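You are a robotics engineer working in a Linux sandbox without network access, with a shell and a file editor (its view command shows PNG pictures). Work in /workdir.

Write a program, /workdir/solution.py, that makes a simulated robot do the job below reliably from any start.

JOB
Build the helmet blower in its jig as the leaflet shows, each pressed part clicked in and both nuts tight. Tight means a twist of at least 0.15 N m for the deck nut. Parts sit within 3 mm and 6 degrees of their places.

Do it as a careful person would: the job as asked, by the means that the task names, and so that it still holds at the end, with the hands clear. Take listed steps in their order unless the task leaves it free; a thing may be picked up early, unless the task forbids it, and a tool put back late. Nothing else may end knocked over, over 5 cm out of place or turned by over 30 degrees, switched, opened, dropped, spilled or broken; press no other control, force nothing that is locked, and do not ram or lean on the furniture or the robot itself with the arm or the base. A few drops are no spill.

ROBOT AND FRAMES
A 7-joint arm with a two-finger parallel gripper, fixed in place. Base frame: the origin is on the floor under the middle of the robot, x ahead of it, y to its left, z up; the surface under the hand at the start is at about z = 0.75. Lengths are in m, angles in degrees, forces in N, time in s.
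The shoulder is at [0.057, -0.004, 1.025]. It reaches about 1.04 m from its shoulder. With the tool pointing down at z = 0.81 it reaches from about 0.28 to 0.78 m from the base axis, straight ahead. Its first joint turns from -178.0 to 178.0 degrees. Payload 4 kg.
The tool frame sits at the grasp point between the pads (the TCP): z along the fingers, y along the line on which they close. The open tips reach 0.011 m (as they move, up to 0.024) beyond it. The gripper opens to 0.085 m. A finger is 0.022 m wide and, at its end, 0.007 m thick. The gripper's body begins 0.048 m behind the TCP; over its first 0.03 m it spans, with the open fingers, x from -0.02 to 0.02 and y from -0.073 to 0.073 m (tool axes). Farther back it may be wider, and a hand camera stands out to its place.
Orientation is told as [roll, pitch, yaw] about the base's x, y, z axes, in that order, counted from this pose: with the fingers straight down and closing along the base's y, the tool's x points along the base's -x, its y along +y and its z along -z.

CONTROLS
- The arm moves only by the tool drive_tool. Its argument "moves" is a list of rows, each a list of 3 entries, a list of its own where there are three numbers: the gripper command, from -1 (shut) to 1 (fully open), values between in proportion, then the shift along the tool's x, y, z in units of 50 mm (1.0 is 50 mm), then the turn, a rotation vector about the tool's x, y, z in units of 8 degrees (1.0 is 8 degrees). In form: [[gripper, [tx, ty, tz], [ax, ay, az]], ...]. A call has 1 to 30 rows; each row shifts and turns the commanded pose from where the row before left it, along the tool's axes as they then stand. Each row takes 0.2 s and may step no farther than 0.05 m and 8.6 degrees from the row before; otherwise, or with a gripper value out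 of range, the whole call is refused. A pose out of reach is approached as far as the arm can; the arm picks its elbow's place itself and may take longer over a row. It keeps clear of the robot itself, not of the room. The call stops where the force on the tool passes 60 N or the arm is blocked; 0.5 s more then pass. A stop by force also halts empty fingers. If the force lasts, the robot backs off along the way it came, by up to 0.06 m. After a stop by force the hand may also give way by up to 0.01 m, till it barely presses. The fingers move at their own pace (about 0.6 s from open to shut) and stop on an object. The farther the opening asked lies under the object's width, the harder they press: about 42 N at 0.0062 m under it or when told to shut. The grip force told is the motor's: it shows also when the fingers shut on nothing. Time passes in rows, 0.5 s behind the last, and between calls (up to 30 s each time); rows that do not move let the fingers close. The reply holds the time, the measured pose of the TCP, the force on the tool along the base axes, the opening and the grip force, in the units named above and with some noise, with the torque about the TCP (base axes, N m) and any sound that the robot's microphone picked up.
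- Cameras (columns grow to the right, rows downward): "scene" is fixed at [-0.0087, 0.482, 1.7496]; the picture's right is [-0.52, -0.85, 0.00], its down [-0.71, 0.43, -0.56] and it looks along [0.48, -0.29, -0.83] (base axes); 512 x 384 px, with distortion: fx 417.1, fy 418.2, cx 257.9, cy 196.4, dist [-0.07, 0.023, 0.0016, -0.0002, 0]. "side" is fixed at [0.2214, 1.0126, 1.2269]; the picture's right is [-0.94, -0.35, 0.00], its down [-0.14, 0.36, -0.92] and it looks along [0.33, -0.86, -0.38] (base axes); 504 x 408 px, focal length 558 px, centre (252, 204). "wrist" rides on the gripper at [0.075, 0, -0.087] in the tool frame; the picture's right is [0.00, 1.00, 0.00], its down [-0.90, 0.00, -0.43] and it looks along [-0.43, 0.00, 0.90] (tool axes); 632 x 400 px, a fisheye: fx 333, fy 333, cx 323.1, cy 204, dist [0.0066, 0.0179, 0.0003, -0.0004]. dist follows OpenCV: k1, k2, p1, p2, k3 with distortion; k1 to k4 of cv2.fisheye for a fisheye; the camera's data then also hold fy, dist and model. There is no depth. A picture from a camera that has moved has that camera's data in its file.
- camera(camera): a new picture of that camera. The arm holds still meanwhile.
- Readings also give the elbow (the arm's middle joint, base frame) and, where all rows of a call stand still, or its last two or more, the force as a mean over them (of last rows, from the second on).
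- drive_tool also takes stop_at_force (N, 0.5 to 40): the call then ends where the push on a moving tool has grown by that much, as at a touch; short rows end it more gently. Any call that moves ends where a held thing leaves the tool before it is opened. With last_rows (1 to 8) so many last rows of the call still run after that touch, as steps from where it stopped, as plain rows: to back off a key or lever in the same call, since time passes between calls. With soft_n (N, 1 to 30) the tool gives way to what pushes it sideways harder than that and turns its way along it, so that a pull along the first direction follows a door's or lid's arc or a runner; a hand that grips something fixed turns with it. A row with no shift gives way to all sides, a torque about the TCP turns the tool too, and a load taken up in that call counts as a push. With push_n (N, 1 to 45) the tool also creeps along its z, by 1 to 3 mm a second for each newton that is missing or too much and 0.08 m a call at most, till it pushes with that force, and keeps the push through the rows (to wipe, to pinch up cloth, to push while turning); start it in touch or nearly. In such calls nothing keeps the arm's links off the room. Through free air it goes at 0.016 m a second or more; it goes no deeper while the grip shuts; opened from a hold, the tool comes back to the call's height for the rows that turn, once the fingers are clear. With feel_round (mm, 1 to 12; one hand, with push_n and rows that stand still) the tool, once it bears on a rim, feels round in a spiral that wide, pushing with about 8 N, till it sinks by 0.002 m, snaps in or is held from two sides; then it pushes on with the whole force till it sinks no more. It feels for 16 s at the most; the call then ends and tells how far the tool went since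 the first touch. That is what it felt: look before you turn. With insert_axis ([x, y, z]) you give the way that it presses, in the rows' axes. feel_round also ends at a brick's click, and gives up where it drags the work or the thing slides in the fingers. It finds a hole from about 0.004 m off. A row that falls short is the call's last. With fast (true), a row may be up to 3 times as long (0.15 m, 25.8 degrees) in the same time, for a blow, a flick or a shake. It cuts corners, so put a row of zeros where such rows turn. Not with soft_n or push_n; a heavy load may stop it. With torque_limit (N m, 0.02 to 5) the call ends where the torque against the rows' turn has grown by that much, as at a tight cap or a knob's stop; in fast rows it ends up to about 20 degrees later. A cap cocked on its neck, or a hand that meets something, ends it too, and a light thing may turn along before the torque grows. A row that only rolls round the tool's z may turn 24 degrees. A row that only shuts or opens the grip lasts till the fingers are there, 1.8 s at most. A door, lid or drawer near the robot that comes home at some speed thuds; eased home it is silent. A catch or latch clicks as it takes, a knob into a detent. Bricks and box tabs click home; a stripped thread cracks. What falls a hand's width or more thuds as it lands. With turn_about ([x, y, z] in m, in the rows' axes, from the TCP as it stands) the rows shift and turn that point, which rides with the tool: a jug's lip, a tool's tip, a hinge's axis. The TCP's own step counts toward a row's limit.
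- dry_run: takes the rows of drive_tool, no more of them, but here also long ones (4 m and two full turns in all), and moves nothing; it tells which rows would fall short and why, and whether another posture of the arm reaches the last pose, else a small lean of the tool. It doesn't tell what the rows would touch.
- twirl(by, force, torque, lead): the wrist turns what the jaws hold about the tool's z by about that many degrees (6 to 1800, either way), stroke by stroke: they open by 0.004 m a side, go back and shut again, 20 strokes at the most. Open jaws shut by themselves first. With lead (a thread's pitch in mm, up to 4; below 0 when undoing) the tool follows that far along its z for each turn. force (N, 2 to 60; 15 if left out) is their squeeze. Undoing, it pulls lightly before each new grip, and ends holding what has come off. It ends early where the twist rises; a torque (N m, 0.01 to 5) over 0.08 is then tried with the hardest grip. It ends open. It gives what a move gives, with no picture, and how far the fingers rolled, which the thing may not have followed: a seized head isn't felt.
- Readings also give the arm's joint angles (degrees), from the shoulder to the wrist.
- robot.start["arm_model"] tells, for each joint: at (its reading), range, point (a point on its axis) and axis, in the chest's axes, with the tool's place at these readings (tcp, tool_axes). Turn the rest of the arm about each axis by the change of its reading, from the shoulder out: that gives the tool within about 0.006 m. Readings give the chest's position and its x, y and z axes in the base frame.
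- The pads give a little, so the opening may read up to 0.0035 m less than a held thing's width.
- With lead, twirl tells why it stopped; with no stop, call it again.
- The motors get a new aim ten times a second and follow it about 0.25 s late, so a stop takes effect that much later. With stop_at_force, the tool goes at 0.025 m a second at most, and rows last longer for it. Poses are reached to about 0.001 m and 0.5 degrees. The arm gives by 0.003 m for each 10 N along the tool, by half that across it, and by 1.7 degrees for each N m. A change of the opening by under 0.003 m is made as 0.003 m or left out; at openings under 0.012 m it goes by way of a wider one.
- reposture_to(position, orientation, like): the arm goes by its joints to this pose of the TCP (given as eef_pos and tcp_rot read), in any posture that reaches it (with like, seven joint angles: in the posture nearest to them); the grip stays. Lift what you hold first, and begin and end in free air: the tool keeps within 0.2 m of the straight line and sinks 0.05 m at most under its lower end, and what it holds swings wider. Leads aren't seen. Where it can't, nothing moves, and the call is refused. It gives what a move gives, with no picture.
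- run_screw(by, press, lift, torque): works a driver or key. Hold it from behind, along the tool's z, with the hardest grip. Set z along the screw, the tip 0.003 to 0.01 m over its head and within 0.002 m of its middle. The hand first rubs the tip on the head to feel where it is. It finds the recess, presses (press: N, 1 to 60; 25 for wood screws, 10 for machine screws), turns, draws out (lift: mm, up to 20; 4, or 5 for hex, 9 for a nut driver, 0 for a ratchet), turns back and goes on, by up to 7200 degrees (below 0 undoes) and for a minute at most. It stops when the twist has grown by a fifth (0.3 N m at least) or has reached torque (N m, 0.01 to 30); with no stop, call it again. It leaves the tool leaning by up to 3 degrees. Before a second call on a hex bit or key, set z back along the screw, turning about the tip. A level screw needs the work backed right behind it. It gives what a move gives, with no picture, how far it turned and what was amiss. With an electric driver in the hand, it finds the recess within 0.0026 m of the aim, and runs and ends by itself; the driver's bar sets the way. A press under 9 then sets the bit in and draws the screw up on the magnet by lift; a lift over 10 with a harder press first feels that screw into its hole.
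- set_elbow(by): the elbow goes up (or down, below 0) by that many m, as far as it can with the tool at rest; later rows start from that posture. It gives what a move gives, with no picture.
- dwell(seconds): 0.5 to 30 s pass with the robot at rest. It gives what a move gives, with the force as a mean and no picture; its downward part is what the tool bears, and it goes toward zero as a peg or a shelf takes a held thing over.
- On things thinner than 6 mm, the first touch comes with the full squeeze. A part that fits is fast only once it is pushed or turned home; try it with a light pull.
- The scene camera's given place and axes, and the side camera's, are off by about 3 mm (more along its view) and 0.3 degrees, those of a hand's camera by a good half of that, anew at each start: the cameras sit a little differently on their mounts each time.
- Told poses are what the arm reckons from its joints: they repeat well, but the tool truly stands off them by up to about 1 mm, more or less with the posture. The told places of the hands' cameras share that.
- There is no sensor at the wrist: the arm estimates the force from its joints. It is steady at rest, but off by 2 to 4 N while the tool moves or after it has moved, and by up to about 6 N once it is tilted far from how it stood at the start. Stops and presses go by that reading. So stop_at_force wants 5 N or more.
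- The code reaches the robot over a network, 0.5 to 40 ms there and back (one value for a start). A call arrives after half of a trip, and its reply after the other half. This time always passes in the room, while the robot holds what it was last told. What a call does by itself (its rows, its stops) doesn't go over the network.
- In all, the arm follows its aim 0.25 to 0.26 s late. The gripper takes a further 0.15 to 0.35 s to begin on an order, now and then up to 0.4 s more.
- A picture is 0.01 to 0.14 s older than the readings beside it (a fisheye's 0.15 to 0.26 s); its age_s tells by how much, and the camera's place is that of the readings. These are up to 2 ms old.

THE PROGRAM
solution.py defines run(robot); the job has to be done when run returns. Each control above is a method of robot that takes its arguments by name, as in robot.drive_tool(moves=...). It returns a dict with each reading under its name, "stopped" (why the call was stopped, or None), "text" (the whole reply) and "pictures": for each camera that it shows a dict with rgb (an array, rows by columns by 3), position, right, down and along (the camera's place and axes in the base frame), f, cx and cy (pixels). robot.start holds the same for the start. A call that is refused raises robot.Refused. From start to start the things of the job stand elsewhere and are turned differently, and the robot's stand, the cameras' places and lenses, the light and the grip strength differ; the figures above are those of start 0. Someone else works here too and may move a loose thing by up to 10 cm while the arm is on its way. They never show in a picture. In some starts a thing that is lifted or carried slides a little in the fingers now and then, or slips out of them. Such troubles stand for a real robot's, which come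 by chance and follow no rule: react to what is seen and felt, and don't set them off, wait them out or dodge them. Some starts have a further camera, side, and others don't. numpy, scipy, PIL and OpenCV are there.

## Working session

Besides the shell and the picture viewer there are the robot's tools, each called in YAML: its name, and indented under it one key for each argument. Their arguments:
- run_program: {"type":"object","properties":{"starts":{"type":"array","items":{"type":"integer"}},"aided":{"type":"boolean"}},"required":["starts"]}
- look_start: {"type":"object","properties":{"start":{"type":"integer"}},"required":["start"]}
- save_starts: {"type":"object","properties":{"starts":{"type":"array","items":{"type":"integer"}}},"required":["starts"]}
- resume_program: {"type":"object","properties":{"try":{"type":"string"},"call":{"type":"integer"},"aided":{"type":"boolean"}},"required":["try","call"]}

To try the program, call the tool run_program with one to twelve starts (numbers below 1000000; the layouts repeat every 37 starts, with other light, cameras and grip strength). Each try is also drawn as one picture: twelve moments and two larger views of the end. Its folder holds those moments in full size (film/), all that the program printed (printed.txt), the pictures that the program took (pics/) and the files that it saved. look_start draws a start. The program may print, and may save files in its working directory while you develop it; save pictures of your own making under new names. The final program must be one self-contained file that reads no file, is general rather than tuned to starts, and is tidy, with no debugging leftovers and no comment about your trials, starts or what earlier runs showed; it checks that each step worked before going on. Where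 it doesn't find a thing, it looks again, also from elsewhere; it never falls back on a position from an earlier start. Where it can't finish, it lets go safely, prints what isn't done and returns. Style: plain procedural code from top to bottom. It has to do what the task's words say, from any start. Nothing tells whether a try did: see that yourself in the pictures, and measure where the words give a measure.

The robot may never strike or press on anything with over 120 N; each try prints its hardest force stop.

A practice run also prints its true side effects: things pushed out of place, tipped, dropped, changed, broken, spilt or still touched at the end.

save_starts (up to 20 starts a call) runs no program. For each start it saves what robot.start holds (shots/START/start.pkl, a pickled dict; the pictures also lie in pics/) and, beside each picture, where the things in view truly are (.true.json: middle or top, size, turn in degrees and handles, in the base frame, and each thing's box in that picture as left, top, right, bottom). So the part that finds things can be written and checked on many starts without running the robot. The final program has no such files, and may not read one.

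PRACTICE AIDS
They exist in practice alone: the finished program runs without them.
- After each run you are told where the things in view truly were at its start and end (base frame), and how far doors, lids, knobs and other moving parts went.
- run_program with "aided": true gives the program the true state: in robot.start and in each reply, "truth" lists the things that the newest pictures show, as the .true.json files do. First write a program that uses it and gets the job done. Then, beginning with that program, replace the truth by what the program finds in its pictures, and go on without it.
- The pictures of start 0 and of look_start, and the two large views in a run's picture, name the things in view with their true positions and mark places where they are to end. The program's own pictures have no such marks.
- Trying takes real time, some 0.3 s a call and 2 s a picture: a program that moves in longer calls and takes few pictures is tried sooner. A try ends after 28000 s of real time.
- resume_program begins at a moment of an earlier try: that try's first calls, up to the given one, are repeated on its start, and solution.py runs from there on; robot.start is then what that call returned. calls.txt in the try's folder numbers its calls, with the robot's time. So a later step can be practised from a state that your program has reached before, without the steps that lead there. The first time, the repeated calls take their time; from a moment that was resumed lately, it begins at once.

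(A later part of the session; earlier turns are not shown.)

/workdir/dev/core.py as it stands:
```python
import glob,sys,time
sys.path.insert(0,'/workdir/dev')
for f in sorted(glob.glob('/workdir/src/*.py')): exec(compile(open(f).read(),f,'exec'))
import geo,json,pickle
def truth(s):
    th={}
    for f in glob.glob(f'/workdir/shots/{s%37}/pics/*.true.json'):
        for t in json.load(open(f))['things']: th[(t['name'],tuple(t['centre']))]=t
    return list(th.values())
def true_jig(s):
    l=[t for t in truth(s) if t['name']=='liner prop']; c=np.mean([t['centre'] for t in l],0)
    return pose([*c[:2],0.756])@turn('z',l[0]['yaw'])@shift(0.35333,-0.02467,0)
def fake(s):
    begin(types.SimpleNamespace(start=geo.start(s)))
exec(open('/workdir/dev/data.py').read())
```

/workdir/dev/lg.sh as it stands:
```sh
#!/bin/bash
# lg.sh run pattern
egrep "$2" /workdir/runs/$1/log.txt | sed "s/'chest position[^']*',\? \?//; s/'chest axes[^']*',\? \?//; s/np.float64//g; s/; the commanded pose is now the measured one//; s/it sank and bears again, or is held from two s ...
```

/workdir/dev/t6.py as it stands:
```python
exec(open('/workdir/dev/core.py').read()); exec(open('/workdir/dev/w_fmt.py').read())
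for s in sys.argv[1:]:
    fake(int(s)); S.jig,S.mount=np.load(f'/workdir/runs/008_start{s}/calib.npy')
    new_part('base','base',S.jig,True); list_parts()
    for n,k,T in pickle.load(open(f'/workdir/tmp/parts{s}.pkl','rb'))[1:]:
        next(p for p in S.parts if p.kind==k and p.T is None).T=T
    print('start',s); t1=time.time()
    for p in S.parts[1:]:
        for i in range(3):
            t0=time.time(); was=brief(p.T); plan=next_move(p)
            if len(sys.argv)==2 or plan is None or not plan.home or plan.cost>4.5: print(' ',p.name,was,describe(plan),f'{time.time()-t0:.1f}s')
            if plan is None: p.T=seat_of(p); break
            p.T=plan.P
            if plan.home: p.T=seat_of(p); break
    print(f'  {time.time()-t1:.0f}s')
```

```bash
cd /workdir && dev/lg.sh 010_start11 "  h |feel|lined|END|open|shut|roll|tighten" 200 | sed 's/ z\[/ [/; s/ yaw/ y/; s/ tilt/ t/' | head -150; tail -4 runs/010_start11/calls_full.txt | cut -c1-400
```

```text
[15 311s 49r] lined [-0.7 0.3 -0.3 0.1 0.4 0.2] T(-1.3,-1.3,-0.4 [0.771, 0.84] t0 y90.0)
[16 312s 53r]   h 8.5 [-0.1 0.2 -8.1 -0.2 -0.0 -0.3] [0.5, -1.4, 1.0] [0.26, 0.05, 0.09] [] 22.0 T(-0.6,-1.2,0.5 [0.768, 0.838] t1 y90.0)
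[17 313s 58r]   h 7.0 [-0.8 -0.3 -7.5 -0.1 -0.1 -0.3] [-1.2, 0.3, 1.9] [0.05, 0.07, 0.1] [] 22.0 T(-1.3,-0.7,0.9 [0.768, 0.837] t1 y90.0)
[18 314s 61r]   h 5.5 [-0.5 -0.1 -6.2 -0.2 -0.0 -0.3] [0.0, -0.7, 3.7] [0.21, 0.32, 0.06] [] 22.0 T(-1.1,-0.9,0.6 [0.767, 0.836] t1 y90.0)
[19 315s 65r]   h 4.0 [-0.4 0.1 -5.4 -0.1 -0.1 -0.4] [0.1, -0.5, 6.3] [0.32, 0.49, 0.13] [] 22.0 T(-1.0,-1.1,-0.2 [0.766, 0.835] t1 y90.0)
[20 316s 69r]   h 2.5 [-0.5 0.0 -5.1 -0.2 -0.0 -0.3] [0.1, -1.1, 8.9] [0.32, 0.48, 0.15] [] 22.0 T(-1.1,-1.0,0.5 [0.766, 0.835] t1 y90.0)
[21 318s 73r]   h 1.0 [-0.2 0.0 -4.9 -0.2 -0.0 -0.3] [-0.3, -0.6, 10.8] [0.27, 0.45, 0.2] [] 22.0 T(-0.8,-1.0,0.3 [0.765, 0.835] t1 y90.0)
[22 319s 77r]   h -0.5 [-0.3 -0.1 -3.8 -0.2 -0.0 -0.3] [-0.5, 0.0, 10.7] [0.24, 0.48, 0.19] [] 22.0 T(-0.9,-0.9,0.2 [0.764, 0.834] t1 y90.0)
[23 320s 81r]   h -2.0 [-0.2 0.0 -3.2 -0.2 -0.0 -0.3] [-0.7, 0.5, 13.8] [0.19, 0.56, 0.21] [] 22.0 T(-0.8,-1.0,0.6 [0.764, 0.833] t1 y90.0)
[24 321s 85r]   h -3.5 [-0.1 0.0 -2.9 -0.2 -0.1 -0.3] [-1.1, 0.6, 15.1] [0.19, 0.61, 0.2] [] 22.0 T(-0.7,-1.0,0.3 [0.763, 0.833] t1 y90.0)
[25 322s 89r]   h -5.0 [-0.2 0.1 0.7 -0.2 -0.0 -0.3] [-2.6, 0.0, 12.8] [0.18, 0.25, 0.07] ['heard: snap'] 22.0 T(-0.8,-1.1,0.7 [0.76, 0.829] t1 y90.0)
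[31 326s 103r] END timer T(-0.6,-1.1,1.5 [0.76, 0.829] t1 y90.0)
[65 384s 214r] lined [-0.6 0.5 -0.6 0.0 0.2 -0.1] T(-0.9,-0.7,-0.2 [0.772, 0.8] t0 y-90.0)
[66 385s 215r]   h 8.5 [-0.0 -0.2 -8.4 0.0 0.2 -0.1] [0.5, -0.3, 2.4] [0.08, 0.01, 0.11] [] 24.0 T(-1.2,-1.0,-0.4 [0.77, 0.798] t0 y-90.0)
[67 386s 217r]   h 7.0 [-0.1 -0.5 -7.3 0.0 0.2 -0.1] [0.0, -0.2, 1.1] [0.09, -0.01, 0.09] [] 24.0 T(-1.3,-0.7,-0.5 [0.769, 0.797] t0 y-90.0)
[68 388s 220r]   h 5.5 [0.5 -0.2 -6.9 -0.1 0.2 -0.1] [0.0, -0.7, 4.4] [0.08, 0.14, 0.01] [] 24.0 T(-0.7,-1.0,0.1 [0.768, 0.796] t0 y-90.0)
[69 389s 224r]   h 4.0 [0.5 -0.3 -6.9 -0.1 0.2 -0.1] [-0.7, -0.5, 6.2] [0.07, 0.16, 0.02] [] 24.0 T(-0.7,-0.9,0.1 [0.768, 0.796] t0 y-90.0)
[70 390s 229r]   h 2.5 [0.6 -0.3 -6.8 -0.2 0.2 -0.1] [-1.8, -0.5, 10.4] [0.06, 0.18, -0.01] [] 24.0 T(-0.6,-1.0,-0.0 [0.768, 0.796] t0 y-90.0)
[71 398s 263r]   feel [-4.5 0.5 -6.4 -0.8 1.3 -0.2] ['stopped in row 2: SANK'] T(-1.1,-1.1,-0.4 [0.768, 0.796] t1 y-90.0)
[72 400s 266r]   h 3.0 [0.6 0.4 -6.4 -0.1 -0.0 -0.2] [0.0, -0.8, 7.5] [0.11, 0.3, -0.06] [] 24.0 T(-1.1,-1.1,-0.4 [0.768, 0.796] t0 y-90.0)
[73 401s 270r]   h 1.5 [0.8 0.3 -6.3 -0.2 -0.1 -0.2] [-1.3, -0.2, 12.5] [0.01, 0.4, -0.01] [] 24.0 T(-0.9,-1.1,-0.5 [0.768, 0.796] t0 y-90.0)
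[74 405s 286r]   feel [1.9 -0.3 1.3 0.3 0.8 -0.2] ['heard: snap', 'stopped in row 2: SANK'] T(-1.5,-1.2,-0.2 [0.76, 0.788] t1 y-90.0)
[75 406s 290r]   h -4.8 [0.3 -0.2 1.4 0.0 0.4 -0.1] [-0.9, 0.1, 8.0] [-0.05, 0.05, 0.26] [] 24.0 T(-1.4,-1.2,-0.3 [0.76, 0.788] t0 y-90.0)
[81 410s 303r] END cutout T(0.7,-1.1,0.9 [0.76, 0.788] t0 y-90.0)
[96 432s 350r] lined [-0.2 -0.1 0.1 -0.2 0.1 -0.1] T(0.0,-1.6,1.5 [0.79, 0.849] t0 y-90.0)
[97 433s 353r]   h 14.5 [0.1 -0.2 -14.2 0.2 -0.2 -0.1] [1.0, 0.0, 0.6] [-0.03, 0.14, 0.04] [] 50.0 T(0.2,-1.3,0.8 [0.788, 0.848] t0 y-90.0)
[98 434s 356r]   h 13.0 [0.0 0.0 -12.8 0.2 -0.2 -0.1] [1.7, -0.9, 0.7] [0.05, 0.23, 0.13] [] 50.0 T(0.1,-1.5,1.4 [0.786, 0.847] t0 y-90.0)
[99 435s 358r]   h 11.5 [-0.2 -0.2 -11.5 0.2 -0.2 -0.1] [0.7, -1.0, 0.8] [0.17, 0.12, 0.05] [] 50.0 T(-0.1,-1.2,1.1 [0.785, 0.845] t0 y-90.0)
[100 436s 360r]   h 10.0 [-0.1 -0.1 -9.8 0.2 -0.2 -0.1] [1.3, -0.6, 1.0] [0.04, 0.19, 0.13] [] 50.0 T(0.0,-1.3,1.4 [0.783, 0.844] t0 y-90.0)
[101 438s 362r]   h 8.5 [-0.1 0.2 -8.4 0.2 -0.2 -0.1] [0.6, -0.5, 1.3] [0.01, 0.09, 0.05] [] 50.0 T(-0.1,-1.6,1.0 [0.782, 0.842] t0 y-90.0)
[102 439s 364r]   h 7.0 [-0.3 0.1 -7.2 0.2 -0.2 -0.1] [0.4, -0.5, 0.9] [0.17, 0.09, 0.1] [] 50.0 T(-0.3,-1.5,1.8 [0.78, 0.841] t0 y-90.0)
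[103 440s 367r]   h 5.5 [-0.2 0.1 -5.5 0.2 -0.2 -0.1] [0.6, -0.3, -0.6] [-0.05, 0.14, 0.17] [] 50.0 T(-0.2,-1.5,1.1 [0.779, 0.839] t0 y-90.0)
[104 441s 369r]   h 4.0 [-0.0 -0.1 -4.1 0.2 -0.2 -0.1] [0.3, -0.8, 0.9] [0.1, 0.11, 0.07] [] 50.0 T(0.0,-1.3,0.7 [0.777, 0.838] t0 y-90.0)
[105 442s 371r]   h 2.5 [0.1 0.2 -2.7 0.2 -0.2 -0.1] [0.6, -0.9, 1.9] [0.18, 0.24, -0.05] [] 50.0 T(0.1,-1.6,1.3 [0.776, 0.836] t0 y-90.0)
[106 443s 373r]   h 1.0 [-0.2 -0.0 -1.0 0.2 -0.2 -0.1] [0.3, -0.6, 0.3] [0.17, 0.01, -0.03] [] 50.0 T(-0.2,-1.4,0.6 [0.774, 0.835] t0 y-90.0)
[107 444s 376r]   h -0.5 [-0.0 0.2 -0.2 -0.0 -0.1 -0.1] [0.1, -1.1, 1.1] [0.03, -0.05, 0.06] [] 50.0 T(0.1,-1.7,0.8 [0.774, 0.833] t0 y-90.0)
[108 445s 380r]   h -2.0 [0.2 0.1 0.1 -0.2 -0.1 -0.1] [0.4, -1.2, 3.9] [0.0, 0.02, -0.08] [] 50.0 T(0.3,-1.8,1.5 [0.774, 0.833] t0 y-90.0)
[109 446s 385r]   h -3.5 [0.3 0.1 0.1 -0.2 -0.1 -0.1] [-1.1, -0.9, 8.5] [-0.07, 0.07, 0.0] [] 50.0 T(0.4,-1.8,1.5 [0.774, 0.833] t0 y-90.0)
[110 448s 389r]   h -5.0 [0.3 0.1 0.1 -0.2 -0.1 -0.1] [-1.5, -0.9, 10.3] [-0.1, 0.12, 0.02] [] 50.0 T(0.4,-1.8,1.5 [0.774, 0.833] t0 y-90.0)
[111 449s 394r]   h -6.5 [0.4 0.1 0.1 -0.2 -0.1 -0.1] [-2.5, -1.0, 14.3] [0.01, 0.14, -0.07] [] 50.0 T(0.5,-1.8,1.5 [0.774, 0.833] t0 y-90.0)
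[117 452s 406r] END deck T(0.6,-1.3,1.6 [0.774, 0.833] t0 y-90.0)
[132 476s 449r] lined [0.2 -0.5 -0.1 0.2 0.1 -0.2] T(-0.9,-0.3,0.2 [0.829, 0.844] t5 y134.0)
[133 477s 451r]   h 10.0 [-0.8 -0.3 -10.3 0.2 0.1 -0.2] [0.6, -1.0, 2.2] [0.1, 0.1, 0.07] [] 22.0 T(-1.1,-0.2,0.5 [0.828, 0.842] t5 y134.0)
[134 478s 452r]   h 9.0 [-0.8 -0.4 -8.9 0.2 0.1 -0.2] [0.2, -0.7, 2.8] [0.1, 0.07, 0.18] [] 22.0 T(-1.1,-0.1,0.1 [0.827, 0.841] t5 y134.0)
[135 479s 455r]   h 8.0 [-0.4 -0.4 -8.1 0.2 0.1 -0.2] [0.6, -1.2, 3.2] [0.24, 0.16, 0.13] [] 22.0 T(-0.9,-0.3,0.3 [0.826, 0.84] t5 y134.0)
[136 480s 458r]   h 7.0 [-0.5 -0.3 -7.7 0.2 0.1 -0.2] [0.0, -1.0, 5.1] [0.24, 0.18, 0.14] [] 22.0 T(-1.0,-0.3,-0.1 [0.826, 0.84] t5 y134.0)
[137 481s 462r]   h 6.0 [-1.0 0.1 -6.2 0.1 -0.0 -0.2] [-1.5, 0.0, 0.6] [0.07, 0.11, 0.06] [] 22.0 T(-0.9,-1.1,0.4 [0.824, 0.839] t6 y135.0)
[138 482s 465r]   h 5.0 [-0.8 -0.1 -5.3 0.2 -0.0 -0.2] [-1.9, 1.1, 2.1] [0.04, 0.1, 0.03] [] 22.0 T(-0.6,-1.0,-0.5 [0.824, 0.838] t6 y135.0)
[139 484s 468r]   h 4.0 [-0.8 0.0 -5.3 0.2 -0.0 -0.2] [-2.6, 1.3, 3.8] [0.04, 0.09, 0.03] [] 22.0 T(-0.6,-1.1,-0.5 [0.824, 0.838] t6 y135.0)
[140 485s 472r]   h 3.0 [-0.8 0.0 -5.3 0.2 -0.0 -0.2] [-3.0, 1.4, 5.5] [0.05, 0.11, 0.04] [] 22.0 T(-0.6,-1.1,-0.5 [0.824, 0.838] t6 y135.0)
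[143 487s 479r] open T(-0.7,-1.3,-4.9 [0.824, 0.836] t0 y135.0)
[146 495s 490r] shut 0 21.6 17.2 [-1.0, -1.5, 2.4] [-0.01, 0.41, 0.16] [-50.0, 51.7, -61.1, 93.9, 49.1, 65.3, 99.8] [-0.5 0.1 -0.7 0.1 0.1 -0.1] T(-0.7,-1.3,-4.9 [0.824, 0.836] t0 y135.0)
[147 496s 497r]   roll 70 [-2.9, -1.1, 1.3] [0.15, 0.19, 0.0] None [] T(-0.7,-1.3,-4.9 [0.824, 0.836] t0 y76.0)
[148 498s 502r]   roll 0 [-3.7, -0.5, 0.7] [0.17, 0.22, 0.02] None [] T(-0.7,-1.3,-4.9 [0.824, 0.836] t0 y7.0)
[149 499s 509r]   roll -70 [-4.4, 0.2, 1.4] [0.26, 0.06, 0.0] None [] T(-0.7,-0.3,-4.9 [0.824, 0.836] t1 y-63.0)
[150 502s 519r]   roll -140 [0.0, 0.3, 1.3] [0.14, -0.17, 0.0] None [] T(-0.7,-0.3,-3.9 [0.823, 0.835] t0 y-133.0)
[156 512s 534r] shut 1 21.2 17.3 [0.4, -0.3, 2.5] [0.11, 0.11, 0.11] [-52.5, 56.3, -68.6, 93.9, 55.3, 69.9, 95.3] [-0.9 -0.2 0.1 -0.1 0.2 0.1] T(-0.7,-0.3,-3.9 [0.823, 0.835] t0 y-133.0)
[157 513s 541r]   roll 70 [-1.2, -2.6, 0.6] [0.28, 0.01, -0.12] None [] T(-0.7,-1.3,-3.9 [0.823, 0.835] t0 y166.0)
[158 515s 549r]   roll 0 [-1.0, 1.0, 1.1] [-0.05, 0.12, 0.1] None [] T(-0.7,-0.3,-3.9 [0.823, 0.835] t0 y96.0)
[159 516s 556r]   roll -70 [-4.1, -0.8, 2.2] [0.25, 0.1, -0.09] None [] T(-0.7,-1.3,-4.9 [0.823, 0.836] t0 y26.0)
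[160 518s 564r]   roll -114 [-2.3, -0.2, 2.4] [0.09, -0.01, 0.15] stopped in row 3: the torque grew by the amount asked [] T(-0.7,-0.3,-2.9 [0.822, 0.835] t0 y-17.0)
[161 520s 567r]   tighten -118.7 [1.4, -1.6, 1.1] [0.24, 0.24, 0.13] None [] 20.4 T(-0.7,-0.3,-2.9 [0.822, 0.834] t0 y-22.0)
[162 521s 571r]   tighten -123.7 [0.2, 0.5, 1.9] [0.06, 0.11, 0.08] None [] 20.4 T(-0.7,-0.3,-2.9 [0.822, 0.834] t0 y-27.0)
[163 522s 574r]   tighten -128.9 [0.8, 0.0, 2.7] [0.08, 0.11, 0.08] None [] 20.4 T(-0.7,-0.3,-2.9 [0.822, 0.834] t0 y-32.0)
[164 523s 578r]   tighten -133.9 [0.8, -0.1, 2.5] [0.08, 0.16, -0.04] None [] 20.4 T(-0.7,-0.3,-2.9 [0.822, 0.834] t0 y-37.0)
[165 524s 582r]   tighten -138.6 [1.1, -0.8, 1.2] [0.22, 0.14, -0.02] None [] 20.4 T(-0.7,-0.3,-2.9 [0.822, 0.834] t0 y-42.0)
[166 525s 586r]   tighten -143.9 [0.8, -0.1, 1.5] [0.06, 0.08, 0.14] None [] 20.4 T(-0.7,-0.3,-2.9 [0.822, 0.834] t0 y-47.0)
[167 526s 589r]   tighten -148.8 [0.2, -1.6, 0.7] [0.28, 0.1, 0.08] None [] 20.4 T(-0.7,-0.3,-2.9 [0.822, 0.834] t0 y-52.0)
[168 527s 593r]   tighten -153.7 [-0.3, -0.3, 1.7] [0.1, 0.03, -0.1] None [] 20.4 T(-0.7,-0.3,-2.9 [0.822, 0.834] t0 y-57.0)
[169 528s 597r]   tighten -158.9 [0.4, 0.1, 0.8] [-0.06, 0.08, -0.06] None [] 20.4 T(-0.7,-0.3,-2.9 [0.822, 0.834] t0 y-62.0)
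[170 530s 601r]   tighten -163.8 [0.6, -0.8, 2.0] [0.15, 0.14, -0.07] None [] 20.4 T(-0.7,-0.3,-2.9 [0.822, 0.834] t0 y-67.0)
[171 531s 605r]   tighten -168.9 [-0.1, -0.3, 0.7] [0.13, -0.12, 0.04] None [] 20.4 T(-0.7,-0.3,-2.9 [0.822, 0.834] t0 y-72.0)
[172 533s 612r]   tighten -174.0 [-0.9, -0.8, 1.3] [-0.03, 0.06, 0.04] None [] 20.4 T(-0.7,-1.3,-3.9 [0.823, 0.835] t0 y-77.0)
[173 534s 616r]   tighten -178.9 [0.0, 0.3, 1.1] [-0.07, 0.07, -0.11] None [] 20.4 T(-0.7,-1.3,-3.9 [0.823, 0.835] t0 y-82.0)
[174 535s 619r]   tighten 176.2 [0.0, -0.6, 1.2] [0.11, 0.11, -0.01] None [] 20.4 T(-0.7,-1.3,-3.9 [0.823, 0.835] t0 y-87.0)
[180 542s 630r] shut 2 21.2 17.0 [0.5, -1.4, 1.1] [0.2, 0.06, -0.02] [25.8, 74.9, 99.3, 97.2, -73.6, 97.2, -162.7] [0.2 0.1 -0.5 0.1 0.2 0.2] T(-0.7,-1.3,-2.9 [0.822, 0.834] t0 y-87.0)
[181 543s 636r]   roll 124 [2.0, -1.8, 2.6] [0.1, 0.26, 0.04] None [] T(0.3,-1.3,-2.9 [0.822, 0.834] t0 y-94.0)
[182 544s 639r]   roll 124 [2.0, -2.0, 2.6] [0.08, 0.26, 0.05] None [] T(0.3,-1.3,-2.9 [0.822, 0.834] t0 y-94.0)
[183 544s 641r]   roll 124 [2.1, -2.2, 2.6] [0.12, 0.25, 0.04] None [] T(0.3,-1.3,-2.9 [0.822, 0.834] t0 y-94.0)
[184 545s 643r]   roll 124 [2.0, -2.0, 2.5] [0.09, 0.26, 0.06] None [] T(0.3,-1.3,-2.9 [0.822, 0.834] t0 y-94.0)
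[190 556s 666r] shut 3 21.6 17.7 [-0.9, -1.5, 0.5] [0.33, -0.03, -0.08] [-50.6, 53.0, -63.1, 94.1, 50.9, 66.3, 2.5] [1.3 0.6 -0.6 0.2 0.1 95.7] T(0.3,-1.3,-2.9 [0.822, 0.834] t0 y-94.0)
[191 558s 675r]   roll -26 [-1.4, -2.6, 1.4] [0.05, 0.05, -0.02] None [] T(0.3,-1.3,-2.9 [0.822, 0.834] t0 y-154.0)
[192 559s 681r]   roll -96 [-1.8, -2.1, 1.3] [0.0, 0.05, -0.13] None [] T(-0.7,-1.3,-2.9 [0.822, 0.834] t0 y136.0)
[193 561s 689r]   roll -166 [-2.3, -1.5, 1.3] [0.13, -0.19, 0.03] None [] T(-0.7,-2.3,-2.9 [0.822, 0.834] t0 y66.0)
[194 563s 700r]   roll 124 [0.2, -0.3, 1.6] [0.15, 0.09, -0.08] None [] T(-0.7,-1.3,-2.9 [0.822, 0.834] t0 y-4.0)
[200 569s 712r] shut 4 21.6 17.3 [-1.2, 0.2, 1.3] [-0.04, -0.16, -0.02] [24.6, 81.5, 106.9, 97.1, -78.7, 105.5, -160.7] [0.3 -0.1 -0.4 0.3 0.2 -0.1] T(0.3,-1.3,-2.9 [0.822, 0.834] t0 y-4.0)
[201 570s 716r]   roll 124 [1.1, -2.0, 1.0] [0.28, 0.14, 0.01] None [] T(0.3,-1.3,-1.9 [0.821, 0.833] t0 y-19.0)
[202 571s 719r]   roll 124 [0.9, -2.0, 0.9] [0.31, 0.14, 0.0] None [] T(0.3,-1.3,-1.9 [0.821, 0.833] t0 y-19.0)
[203 572s 721r]   roll 124 [0.8, -1.8, 0.8] [0.3, 0.13, -0.01] None [] T(0.3,-1.3,-1.9 [0.821, 0.833] t0 y-19.0)
[204 572s 723r]   roll 124 [0.8, -1.9, 0.9] [0.31, 0.13, 0.01] None [] T(0.3,-1.3,-1.9 [0.821, 0.833] t0 y-19.0)
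[210 583s 744r] shut 5 22.0 16.6 [1.2, -1.5, 1.7] [0.21, 0.25, -0.07] [-50.4, 52.7, -62.2, 94.4, 50.8, 65.5, 2.3] [0.3 -0.8 0.1 0.1 -0.1 96.0] T(0.3,-0.3,-1.9 [0.821, 0.833] t0 y-19.0)
[211 585s 751r]   roll -26 [-0.2, -1.8, 2.0] [0.35, 0.02, -0.01] None [] T(0.3,-0.3,-1.9 [0.821, 0.833] t0 y-89.0)
[212 586s 758r]   roll -96 [-0.4, -1.1, 1.9] [0.22, -0.03, -0.04] None [] T(0.3,-0.3,-1.9 [0.821, 0.833] t0 y-159.0)
[213 588s 764r]   roll -166 [-0.3, -1.5, 1.2] [0.12, -0.02, -0.04] None [] T(-0.7,-1.3,-1.9 [0.821, 0.833] t0 y131.0)
[214 590s 773r]   roll 124 [1.1, -0.7, 1.5] [0.18, 0.09, 0.06] None [] T(0.3,-0.3,-1.9 [0.821, 0.833] t0 y61.0)
[220 596s 786r] shut 6 20.4 36.7 [-2.0, -2.1, 0.6] [0.07, 0.04, 0.03] [24.4, 82.6, 108.0, 97.3, -79.7, 106.7, -160.3] [0.1 0.1 -0.1 0.2 0.1 -0.2] T(0.3,-0.3,-1.9 [0.821, 0.833] t0 y56.0)
[221 597s 791r]   roll 124 [0.3, -0.7, 1.8] [0.11, 0.06, -0.04] None [] T(-0.7,-1.3,-1.9 [0.821, 0.833] t0 y40.0)
[222 598s 794r]   roll 124 [0.6, -0.3, 1.3] [0.13, 0.07, -0.05] None [] T(-0.7,-1.3,-1.9 [0.821, 0.833] t0 y40.0)
[223 599s 796r]   roll 124 [0.8, 0.1, 1.5] [0.12, 0.07, -0.04] None [] T(-0.7,-1.3,-1.9 [0.821, 0.833] t0 y40.0)
[224 600s 799r]   roll 124 [0.7, 0.1, 1.4] [0.14, 0.03, -0.04] None [] T(-0.7,-1.3,-1.9 [0.821, 0.833] t0 y40.0)
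[230 609s 819r] shut 7 21.6 36.1 [1.2, -2.0, 2.4] [0.29, 0.13, 0.06] [-50.3, 52.7, -62.0, 94.6, 50.8, 65.2, 2.2] [0.8 -0.1 -0.6 0.0 -0.2 96.0] T(0.3,-1.3,-1.9 [0.821, 0.833] t0 y40.0)
[231 610s 823r]   roll -26 [-0.4, -2.4, 1.5] [0.46, 0.01, -0.04] None [] T(0.3,-1.3,-0.9 [0.82, 0.832] t0 y-20.0)
[232 612s 829r]   roll -96 [-0.9, -1.0, 1.4] [0.09, -0.17, -0.04] None [] T(0.3,-1.3,-0.9 [0.82, 0.832] t0 y-90.0)
[233 613s 835r]   roll -166 [-1.5, -1.4, 1.7] [0.26, -0.15, 0.01] None [] T(-0.7,-1.3,-0.9 [0.82, 0.832] t0 y-159.0)
[234 617s 850r]   roll 124 [-0.9, -1.9, 1.8] [0.27, -0.1, 0.11] None [] T(0.3,-0.3,-0.9 [0.82, 0.832] t0 y131.0)
[240 623s 859r] shut 8 21.6 30.4 [0.5, -2.0, 1.4] [0.24, 0.14, 0.02] [24.6, 81.7, 106.8, 97.4, -79.1, 105.5, -160.7] [0.4 -0.1 -0.5 0.2 0.1 0.1] T(0.3,-0.3,-0.9 [0.82, 0.832] t0 y131.0)
[241 624s 862r]   roll 124 [-0.2, -1.2, 1.4] [0.15, 0.02, -0.08] None [] T(0.3,-1.3,-0.9 [0.82, 0.832] t0 y115.0)
[242 625s 864r]   roll 124 [-0.3, -0.9, 1.4] [0.17, 0.02, -0.07] None [] T(0.3,-1.3,-0.9 [0.82, 0.832] t0 y115.0)
[243 626s 866r]   roll 124 [-0.2, -0.7, 1.4] [0.17, 0.03, -0.05] None [] T(0.3,-1.3,-0.9 [0.82, 0.832] t0 y115.0)
[244 626s 868r]   roll 124 [-0.2, -0.8, 1.2] [0.19, 0.03, -0.07] None [] T(0.3,-1.3,-0.9 [0.82, 0.832] t0 y115.0)
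[250 635s 886r] shut 9 22.0 29.6 [-0.5, 0.9, 2.6] [0.35, 0.19, 0.06] [-51.1, 54.0, -64.1, 94.5, 52.4, 66.5, 1.5] [0.7 0.2 -0.3 -0.0 0.2 95.7] T(0.3,-1.3,-0.9 [0.82, 0.832] t0 y115.0)
[251 637s 890r]   roll -26 [-1.2, -1.8, 1.4] [0.43, -0.03, 0.07] None [] T(0.3,-1.3,-0.9 [0.82, 0.832] t0 y45.0)
[252 638s 893r]   roll -96 [-0.9, -1.8, 1.8] [0.18, -0.02, -0.08] None [] T(-0.7,-1.3,0.1 [0.819, 0.831] t0 y-25.0)
[253 640s 899r]   roll -166 [-3.3, 0.0, 1.4] [0.1, 0.06, -0.03] None [] T(-0.7,-1.3,-0.9 [0.82, 0.832] t1 y-95.0)
[254 643s 908r]   roll 124 [-0.9, 2.3, 0.4] [0.15, -0.25, 0.01] None [] T(-0.7,-0.3,0.1 [0.819, 0.831] t0 y-165.0)
[260 650s 918r] shut 10 20.4 37.1 [3.2, 0.0, 1.1] [0.18, 0.13, 0.01] [24.5, 82.2, 107.3, 97.6, -79.7, 106.1, -160.4] [0.3 -0.5 0.4 -0.1 0.1 0.0] T(0.3,-0.3,0.1 [0.819, 0.831] t0 y-167.0)
[261 651s 922r]   roll 124 [1.6, -0.9, 1.3] [0.25, 0.07, 0.03] None [] T(0.3,-0.3,0.1 [0.819, 0.831] t0 y176.0)
[262 652s 924r]   roll 124 [1.2, -0.7, 1.3] [0.23, 0.07, 0.03] None [] T(0.3,-0.3,0.1 [0.819, 0.831] t0 y176.0)
[263 652s 926r]   roll 124 [1.1, -0.8, 1.3] [0.22, 0.08, 0.03] None [] T(0.3,-0.3,0.1 [0.819, 0.831] t0 y176.0)
[264 653s 928r]   roll 124 [1.0, -0.8, 1.2] [0.23, 0.07, 0.02] None [] T(0.3,-0.3,0.1 [0.819, 0.831] t0 y176.0)
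[271 657s 935r] END right nut T(0.3,-0.3,0.1 [0.819, 0.831] t0 y176.0)
    fit_part(part); look(); log("END", part.name, against_truth(part, part.T))
269 drive_tool {'moves': 1} 656.4 [0.5214, -0.1332, 0.8464] [0.0, 0.0, -72.3] [0.8, -0.5, 1.3] [0.16, 0.15, 0.02] 0.0324 0.1 [21.7, 90.1, 117.4, 97.6, -86.2, 117.2, -175.5] | mean force: [0.89, -0.5, 1.27]
270 drive_tool {'moves': 2} 657.3 [0.5213, -0.1332, 0.8649] [0.0, 0.0, -72.3] [-1.3, -0.5, -0.5] [0.04, -0.18, -0.08] 0.0324 0.0 [21.8, 87.4, 117.3, 96.6, -83.7, 116.8, -175.4] | 
271 camera {'camera': 'wrist'}  | taken
272 drive_tool {'moves': 16} 658.4 [0.5188, -0.123, 0.8942] [0.2, 0.0, -71.9] [-0.5, -2.0, 1.3] [0.23, -0.19, 0.06] 0.0324 0.0 [23.0, 84.1, 118.8, 95.7, -80.4, 117.8, -175.3] | out of reach, approached as far as the arm can: row 2 (row 2: joint 6, 7 at its end (1 is at the shoulder); short by 0.034 m and 1.0 degrees)
```

```bash
cd /workdir
(OMP_NUM_THREADS=1 python3 dev/t6.py 0 1 4 10 15 19 > tmp/o1.txt 2>&1 & OMP_NUM_THREADS=1 python3 dev/t6.py 22 26 29 30 32 11 > tmp/o2.txt 2>&1; wait); cat tmp/o1.txt tmp/o2.txt | cut -c1-170; tail -2 runs/010_start11/calls.txt
```

```text
start 0
  timer (375.0,-96.3,9.9 yaw124.7 tilt89.8) park c3.7 w22 tipz17.8 m5/5 lean21/69 wrist-104/-84 to(480.0,-230.0,-6.0 yaw-150.2 tilt0.0) 18.0s
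  right nut (-452.8,-42.9,-6.2 yaw-0.0 tilt2.0) park c4.1 w22 tipz7.1 m5/5 lean9/11 wrist41/-26 to(-420.0,-170.0,-6.0 yaw-60.2 tilt0.0) 11.7s
  guard (428.4,-82.4,-1.5 yaw36.1 tilt10.3) park c1.6 w57 tipz5.8 m5/5 lean10/0 wrist66/4 to(420.0,-170.0,-6.0 yaw-31.9 tilt0.0) 2.5s
  46s
start 1
  motor (94.8,95.4,9.7 yaw117.7 tilt89.2) park c4.9 w30 tipz15.2 m5/5 lean25/69 wrist30/29 to(420.0,-230.0,-6.0 yaw169.9 tilt0.0) 1.5s
  timer (469.2,-49.0,5.3 yaw132.9 tilt83.1) park c3.0 w22 tipz25.8 m5/5 lean15/69 wrist84/23 to(420.0,-170.0,-6.0 yaw154.9 tilt0.0) 3.3s
  right nut (-438.3,62.9,-0.1 yaw-0.1 tilt1.5) park c3.8 w22 tipz6.0 m5/5 lean11/11 wrist37/28 to(-360.0,-170.0,-6.0 yaw-0.1 tilt0.0) 4.1s
  left nut (-445.8,-90.1,-3.7 yaw-5.0 tilt16.7) park c3.0 w22 tipz4.0 m5/5 lean17/0 wrist-66/-12 to(-360.0,-170.0,-6.0 yaw48.9 tilt0.0) 6.6s
  prop 3 (-390.0,58.2,-0.8 yaw0.0 tilt0.3) park c3.4 w18 tipz68.6 m5/5 lean11/11 wrist25/8 to(-360.0,-170.0,-6.0 yaw-5.1 tilt0.0) 1.2s
  30s
start 4
  motor (65.6,142.2,9.8 yaw165.0 tilt92.0) park c3.6 w30 tipz17.6 m5/5 lean30/62 wrist86/-44 to(240.0,-170.0,-6.0 yaw90.1 tilt0.0) 2.1s
  timer (360.0,-93.9,7.1 yaw178.3 tilt90.0) None 0.0s
  cutout (280.8,-30.0,7.4 yaw136.8 tilt89.7) park c3.5 w24 tipz20.0 m5/5 lean21/69 wrist-93/28 to(360.0,-170.0,-6.0 yaw150.1 tilt0.0) 6.3s
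  timer wheel (421.9,81.7,1.6 yaw-0.0 tilt2.2) park c4.3 w23 tipz5.3 m5/5 lean13/11 wrist13/7 to(360.0,-170.0,-6.0 yaw-19.9 tilt0.0) 7.1s
  29s
start 10
  left filter (69.0,94.9,0.2 yaw108.0 tilt91.1) park c5.9 w70 tipz32.0 m5/5 lean20/69 wrist-147/-40 to(180.0,-170.0,-6.0 yaw-164.9 tilt0.0) 15.7s
  timer (416.3,-58.2,10.6 yaw-105.8 tilt89.7) park c2.6 w22 tipz26.7 m5/5 lean42/48 wrist32/59 to(240.0,-230.0,-6.0 yaw15.1 tilt0.0) 1.9s
  cutout (291.3,-10.4,6.9 yaw13.4 tilt88.7) None 16.6s
  right nut (-216.3,-93.8,-5.9 yaw0.0 tilt1.2) HOME c4.9 w22 tipz7.0 m5/5 lean1/0 wrist-26/-43 1.5s
  heater ring (220.9,66.7,0.6 yaw0.0 tilt0.1) park c1.4 w42 tipz7.5 m5/5 lean11/11 wrist-32/-9 to(180.0,-170.0,-6.0 yaw15.1 tilt0.0) 3.2s
  duct (279.6,8.4,28.3 yaw87.9 tilt90.1) park c2.4 w57 tipz34.6 m5/5 lean42/48 wrist30/-68 to(180.0,-170.0,-6.0 yaw-104.9 tilt0.0) 1.1s
  guard (367.9,19.0,0.3 yaw40.0 tilt0.7) park c2.5 w57 tipz8.6 m5/5 lean23/22 wrist4/-4 to(240.0,-170.0,-6.0 yaw30.1 tilt0.0) 1.8s
  55s
start 15
  cutout (263.5,-62.0,6.6 yaw37.7 tilt90.1) park c3.5 w24 tipz16.0 m5/5 lean21/69 wrist-20/23 to(360.0,-170.0,-6.0 yaw155.1 tilt0.0) 7.2s
  right nut (-451.5,-66.5,-5.9 yaw0.0 tilt2.4) park c4.2 w22 tipz6.5 m5/5 lean9/11 wrist47/-13 to(-420.0,-170.0,-6.0 yaw-54.9 tilt0.0) 13.3s
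  duct (289.8,-1.5,27.6 yaw39.4 tilt90.5) park c2.3 w57 tipz34.6 m5/5 lean41/48 wrist-19/56 to(300.0,-170.0,-6.0 yaw15.2 tilt0.0) 1.0s
  guard (441.1,-8.9,-0.7 yaw43.5 tilt12.4) park c2.1 w57 tipz8.0 m5/5 lean3/11 wrist-34/2 to(360.0,-170.0,-6.0 yaw73.8 tilt0.0) 1.5s
  38s
start 19
  motor (36.1,149.8,9.3 yaw-105.7 tilt91.2) park c3.1 w30 tipz14.5 m5/5 lean43/48 wrist-7/-66 to(240.0,-170.0,-6.0 yaw-105.0 tilt0.0) 1.5s
  timer (369.0,-33.8,10.1 yaw141.6 tilt90.2) None 15.2s
  cutout (310.9,-65.3,7.8 yaw-5.3 tilt89.7) park c3.9 w24 tipz16.0 m5/5 lean21/69 wrist121/-29 to(240.0,-170.0,-6.0 yaw115.0 tilt0.0) 6.8s
  timer wheel (448.2,-58.0,-1.8 yaw-0.0 tilt16.6) park c5.9 w23 tipz5.6 m5/5 lean7/22 wrist-31/-3 to(300.0,-170.0,-6.0 yaw30.1 tilt0.0) 3.6s
  duct (319.9,40.0,0.6 yaw0.0 tilt0.2) park c1.1 w57 tipz48.2 m5/5 lean11/11 wrist17/-8 to(240.0,-170.0,-6.0 yaw-30.0 tilt0.0) 1.9s
  guard (451.1,10.7,-1.8 yaw31.6 tilt8.8) park c2.8 w57 tipz8.6 m5/5 lean17/22 wrist-9/-8 to(240.0,-170.0,-6.0 yaw36.0 tilt0.0) 1.5s
  prop 4 (-389.7,57.5,-0.4 yaw0.0 tilt0.3) park c3.4 w18 tipz68.6 m5/5 lean11/11 wrist19/-5 to(-420.0,-170.0,-6.0 yaw-10.0 tilt0.0) 1.1s
  46s
start 22
  motor (-16.9,124.7,8.5 yaw25.2 tilt89.5) park c4.8 w30 tipz14.4 m5/5 lean20/69 wrist-67/-39 to(-360.0,-230.0,-6.0 yaw-165.0 tilt0.0) 6.0s
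  timer (332.6,-91.5,9.5 yaw53.5 tilt90.2) park c2.5 w22 tipz22.2 m5/5 lean21/69 wrist-1/24 to(420.0,-170.0,-6.0 yaw155.0 tilt0.0) 2.1s
  cutout (300.1,-40.5,7.0 yaw146.6 tilt91.3) park c3.6 w24 tipz16.0 m5/5 lean20/69 wrist-94/24 to(420.0,-170.0,-6.0 yaw155.0 tilt0.0) 15.5s
  prop 4 (-389.5,57.7,-1.0 yaw0.0 tilt0.4) park c3.4 w18 tipz68.6 m5/5 lean11/11 wrist25/8 to(-360.0,-170.0,-6.0 yaw-5.0 tilt0.0) 1.1s
  39s
start 26
  motor (100.7,-32.6,14.8 yaw-0.7 tilt88.6) park c2.9 w30 tipz14.5 m5/5 lean41/48 wrist-75/-40 to(180.0,-170.0,-6.0 yaw114.9 tilt0.0) 2.2s
  timer (365.3,-79.9,11.1 yaw-148.3 tilt97.4) park c3.2 w22 tipz13.3 m5/5 lean50/48 wrist-24/-65 to(300.0,-170.0,-6.0 yaw-105.1 tilt0.0) 2.8s
  cutout (226.5,-23.0,7.5 yaw68.8 tilt91.3) park c5.0 w24 tipz20.0 m5/5 lean34/55 wrist3/-70 to(240.0,-170.0,-6.0 yaw-105.1 tilt0.0) 5.1s
  guard (404.4,40.0,-0.2 yaw-0.3 tilt0.6) park c2.0 w57 tipz8.0 m5/5 lean12/11 wrist34/-7 to(300.0,-170.0,-6.0 yaw-45.1 tilt0.0) 1.6s
  prop 2 (-334.7,58.2,-0.3 yaw-0.0 tilt0.2) HOME c4.7 w18 tipz67.4 m5/5 lean0/0 wrist-11/-4 0.1s
  prop 4 (-389.4,58.9,-0.6 yaw-0.0 tilt0.5) park c3.4 w18 tipz66.2 m5/5 lean11/11 wrist-30/-5 to(-360.0,-170.0,-6.0 yaw34.9 tilt0.0) 1.1s
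  26s
start 29
  motor (-52.4,113.6,8.3 yaw13.3 tilt89.0) park c4.8 w30 tipz16.1 m5/5 lean25/69 wrist-66/33 to(180.0,-170.0,-6.0 yaw159.7 tilt0.0) 2.6s
  left filter (269.9,29.7,-0.5 yaw0.9 tilt0.9) park c1.2 w70 tipz10.7 m5/5 lean12/11 wrist-56/1 to(180.0,-170.0,-6.0 yaw54.7 tilt0.0) 2.4s
  timer (337.0,-37.4,10.4 yaw-95.6 tilt90.2) park c2.9 w22 tipz17.8 m5/5 lean42/48 wrist37/59 to(240.0,-230.0,-6.0 yaw14.7 tilt0.0) 2.4s
  cutout (228.4,-55.1,6.3 yaw83.4 tilt88.7) park c5.1 w24 tipz16.0 m5/5 lean22/69 wrist27/-92 to(300.0,-230.0,-6.0 yaw-145.3 tilt0.0) 8.3s
  duct (308.9,-13.2,28.8 yaw66.0 tilt90.4) park c2.4 w57 tipz34.6 m5/5 lean42/48 wrist13/-68 to(180.0,-170.0,-6.0 yaw-105.3 tilt0.0) 0.9s
  guard (450.5,-9.8,-1.2 yaw20.4 tilt9.4) park c3.0 w57 tipz12.1 m5/5 lean24/33 wrist-37/-4 to(240.0,-170.0,-6.0 yaw56.2 tilt0.0) 1.5s
  32s
start 30
  motor (-77.0,121.1,8.6 yaw-6.2 tilt89.9) park c3.4 w30 tipz14.5 m5/5 lean42/48 wrist81/59 to(-300.0,-170.0,-6.0 yaw95.1 tilt0.0) 1.5s
  timer (338.3,74.9,11.0 yaw-0.3 tilt91.2) None 0.1s
  cutout (273.0,-70.7,7.4 yaw70.1 tilt88.7) park c5.0 w24 tipz16.0 m5/5 lean36/55 wrist10/-71 to(240.0,-170.0,-6.0 yaw-104.9 tilt0.0) 5.8s
  left nut (-450.4,29.7,-2.4 yaw-2.9 tilt14.0) park c4.7 w22 tipz6.7 m5/5 lean9/22 wrist24/16 to(-360.0,-170.0,-6.0 yaw-6.5 tilt0.0) 3.5s
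  timer wheel (453.0,-53.8,-5.2 yaw-0.0 tilt1.7) HOME c6.1 w23 tipz2.2 m5/5 lean2/0 wrist-48/5 1.3s
  prop 3 (-335.2,57.4,-0.2 yaw0.0 tilt0.2) park c3.4 w18 tipz66.2 m5/5 lean11/11 wrist19/-5 to(-360.0,-170.0,-6.0 yaw-9.9 tilt0.0) 1.2s
  prop 4 (-389.9,57.1,0.2 yaw0.0 tilt0.3) park c3.4 w18 tipz68.6 m5/5 lean11/11 wrist-30/-5 to(-360.0,-170.0,-6.0 yaw35.1 tilt0.0) 1.1s
  26s
start 32
  motor (121.6,-63.8,16.2 yaw35.6 tilt92.3) park c2.7 w30 tipz17.6 m5/5 lean30/62 wrist-30/-40 to(300.0,-170.0,-6.0 yaw95.2 tilt0.0) 1.0s
  timer (417.3,0.5,10.4 yaw-102.8 tilt89.9) park c2.9 w22 tipz17.8 m5/5 lean42/48 wrist31/-68 to(360.0,-230.0,-6.0 yaw-124.9 tilt0.0) 2.5s
  cutout (74.1,89.1,6.0 yaw36.7 tilt95.7) park c4.7 w24 tipz20.0 m5/5 lean30/55 wrist-38/-55 to(120.0,-170.0,-6.0 yaw-84.9 tilt0.0) 5.3s
  guard (438.2,52.3,-0.6 yaw11.9 tilt1.1) park c2.5 w57 tipz8.0 m5/5 lean12/11 wrist-7/1 to(300.0,-170.0,-6.0 yaw15.1 tilt0.0) 2.0s
  25s
start 11
  motor (131.2,-62.5,14.5 yaw95.5 tilt88.3) park c3.5 w30 tipz14.4 m5/5 lean19/69 wrist32/27 to(360.0,-170.0,-6.0 yaw150.3 tilt0.0) 6.2s
  timer (351.0,-75.4,10.6 yaw25.5 tilt89.9) park c3.9 w22 tipz16.9 m5/5 lean21/69 wrist-16/28 to(360.0,-170.0,-6.0 yaw150.3 tilt0.0) 1.3s
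  cutout (285.1,-44.2,0.3 yaw-1.1 tilt1.1) park c1.6 w24 tipz16.0 m5/5 lean21/22 wrist41/7 to(360.0,-170.0,-6.0 yaw-49.7 tilt0.0) 11.7s
  duct (310.5,-32.0,27.4 yaw92.7 tilt89.4) park c2.3 w57 tipz34.6 m5/5 lean43/48 wrist42/66 to(360.0,-170.0,-6.0 yaw10.2 tilt0.0) 1.4s
  36s
431 657.3 s camera
432 658.4 s drive_tool
```

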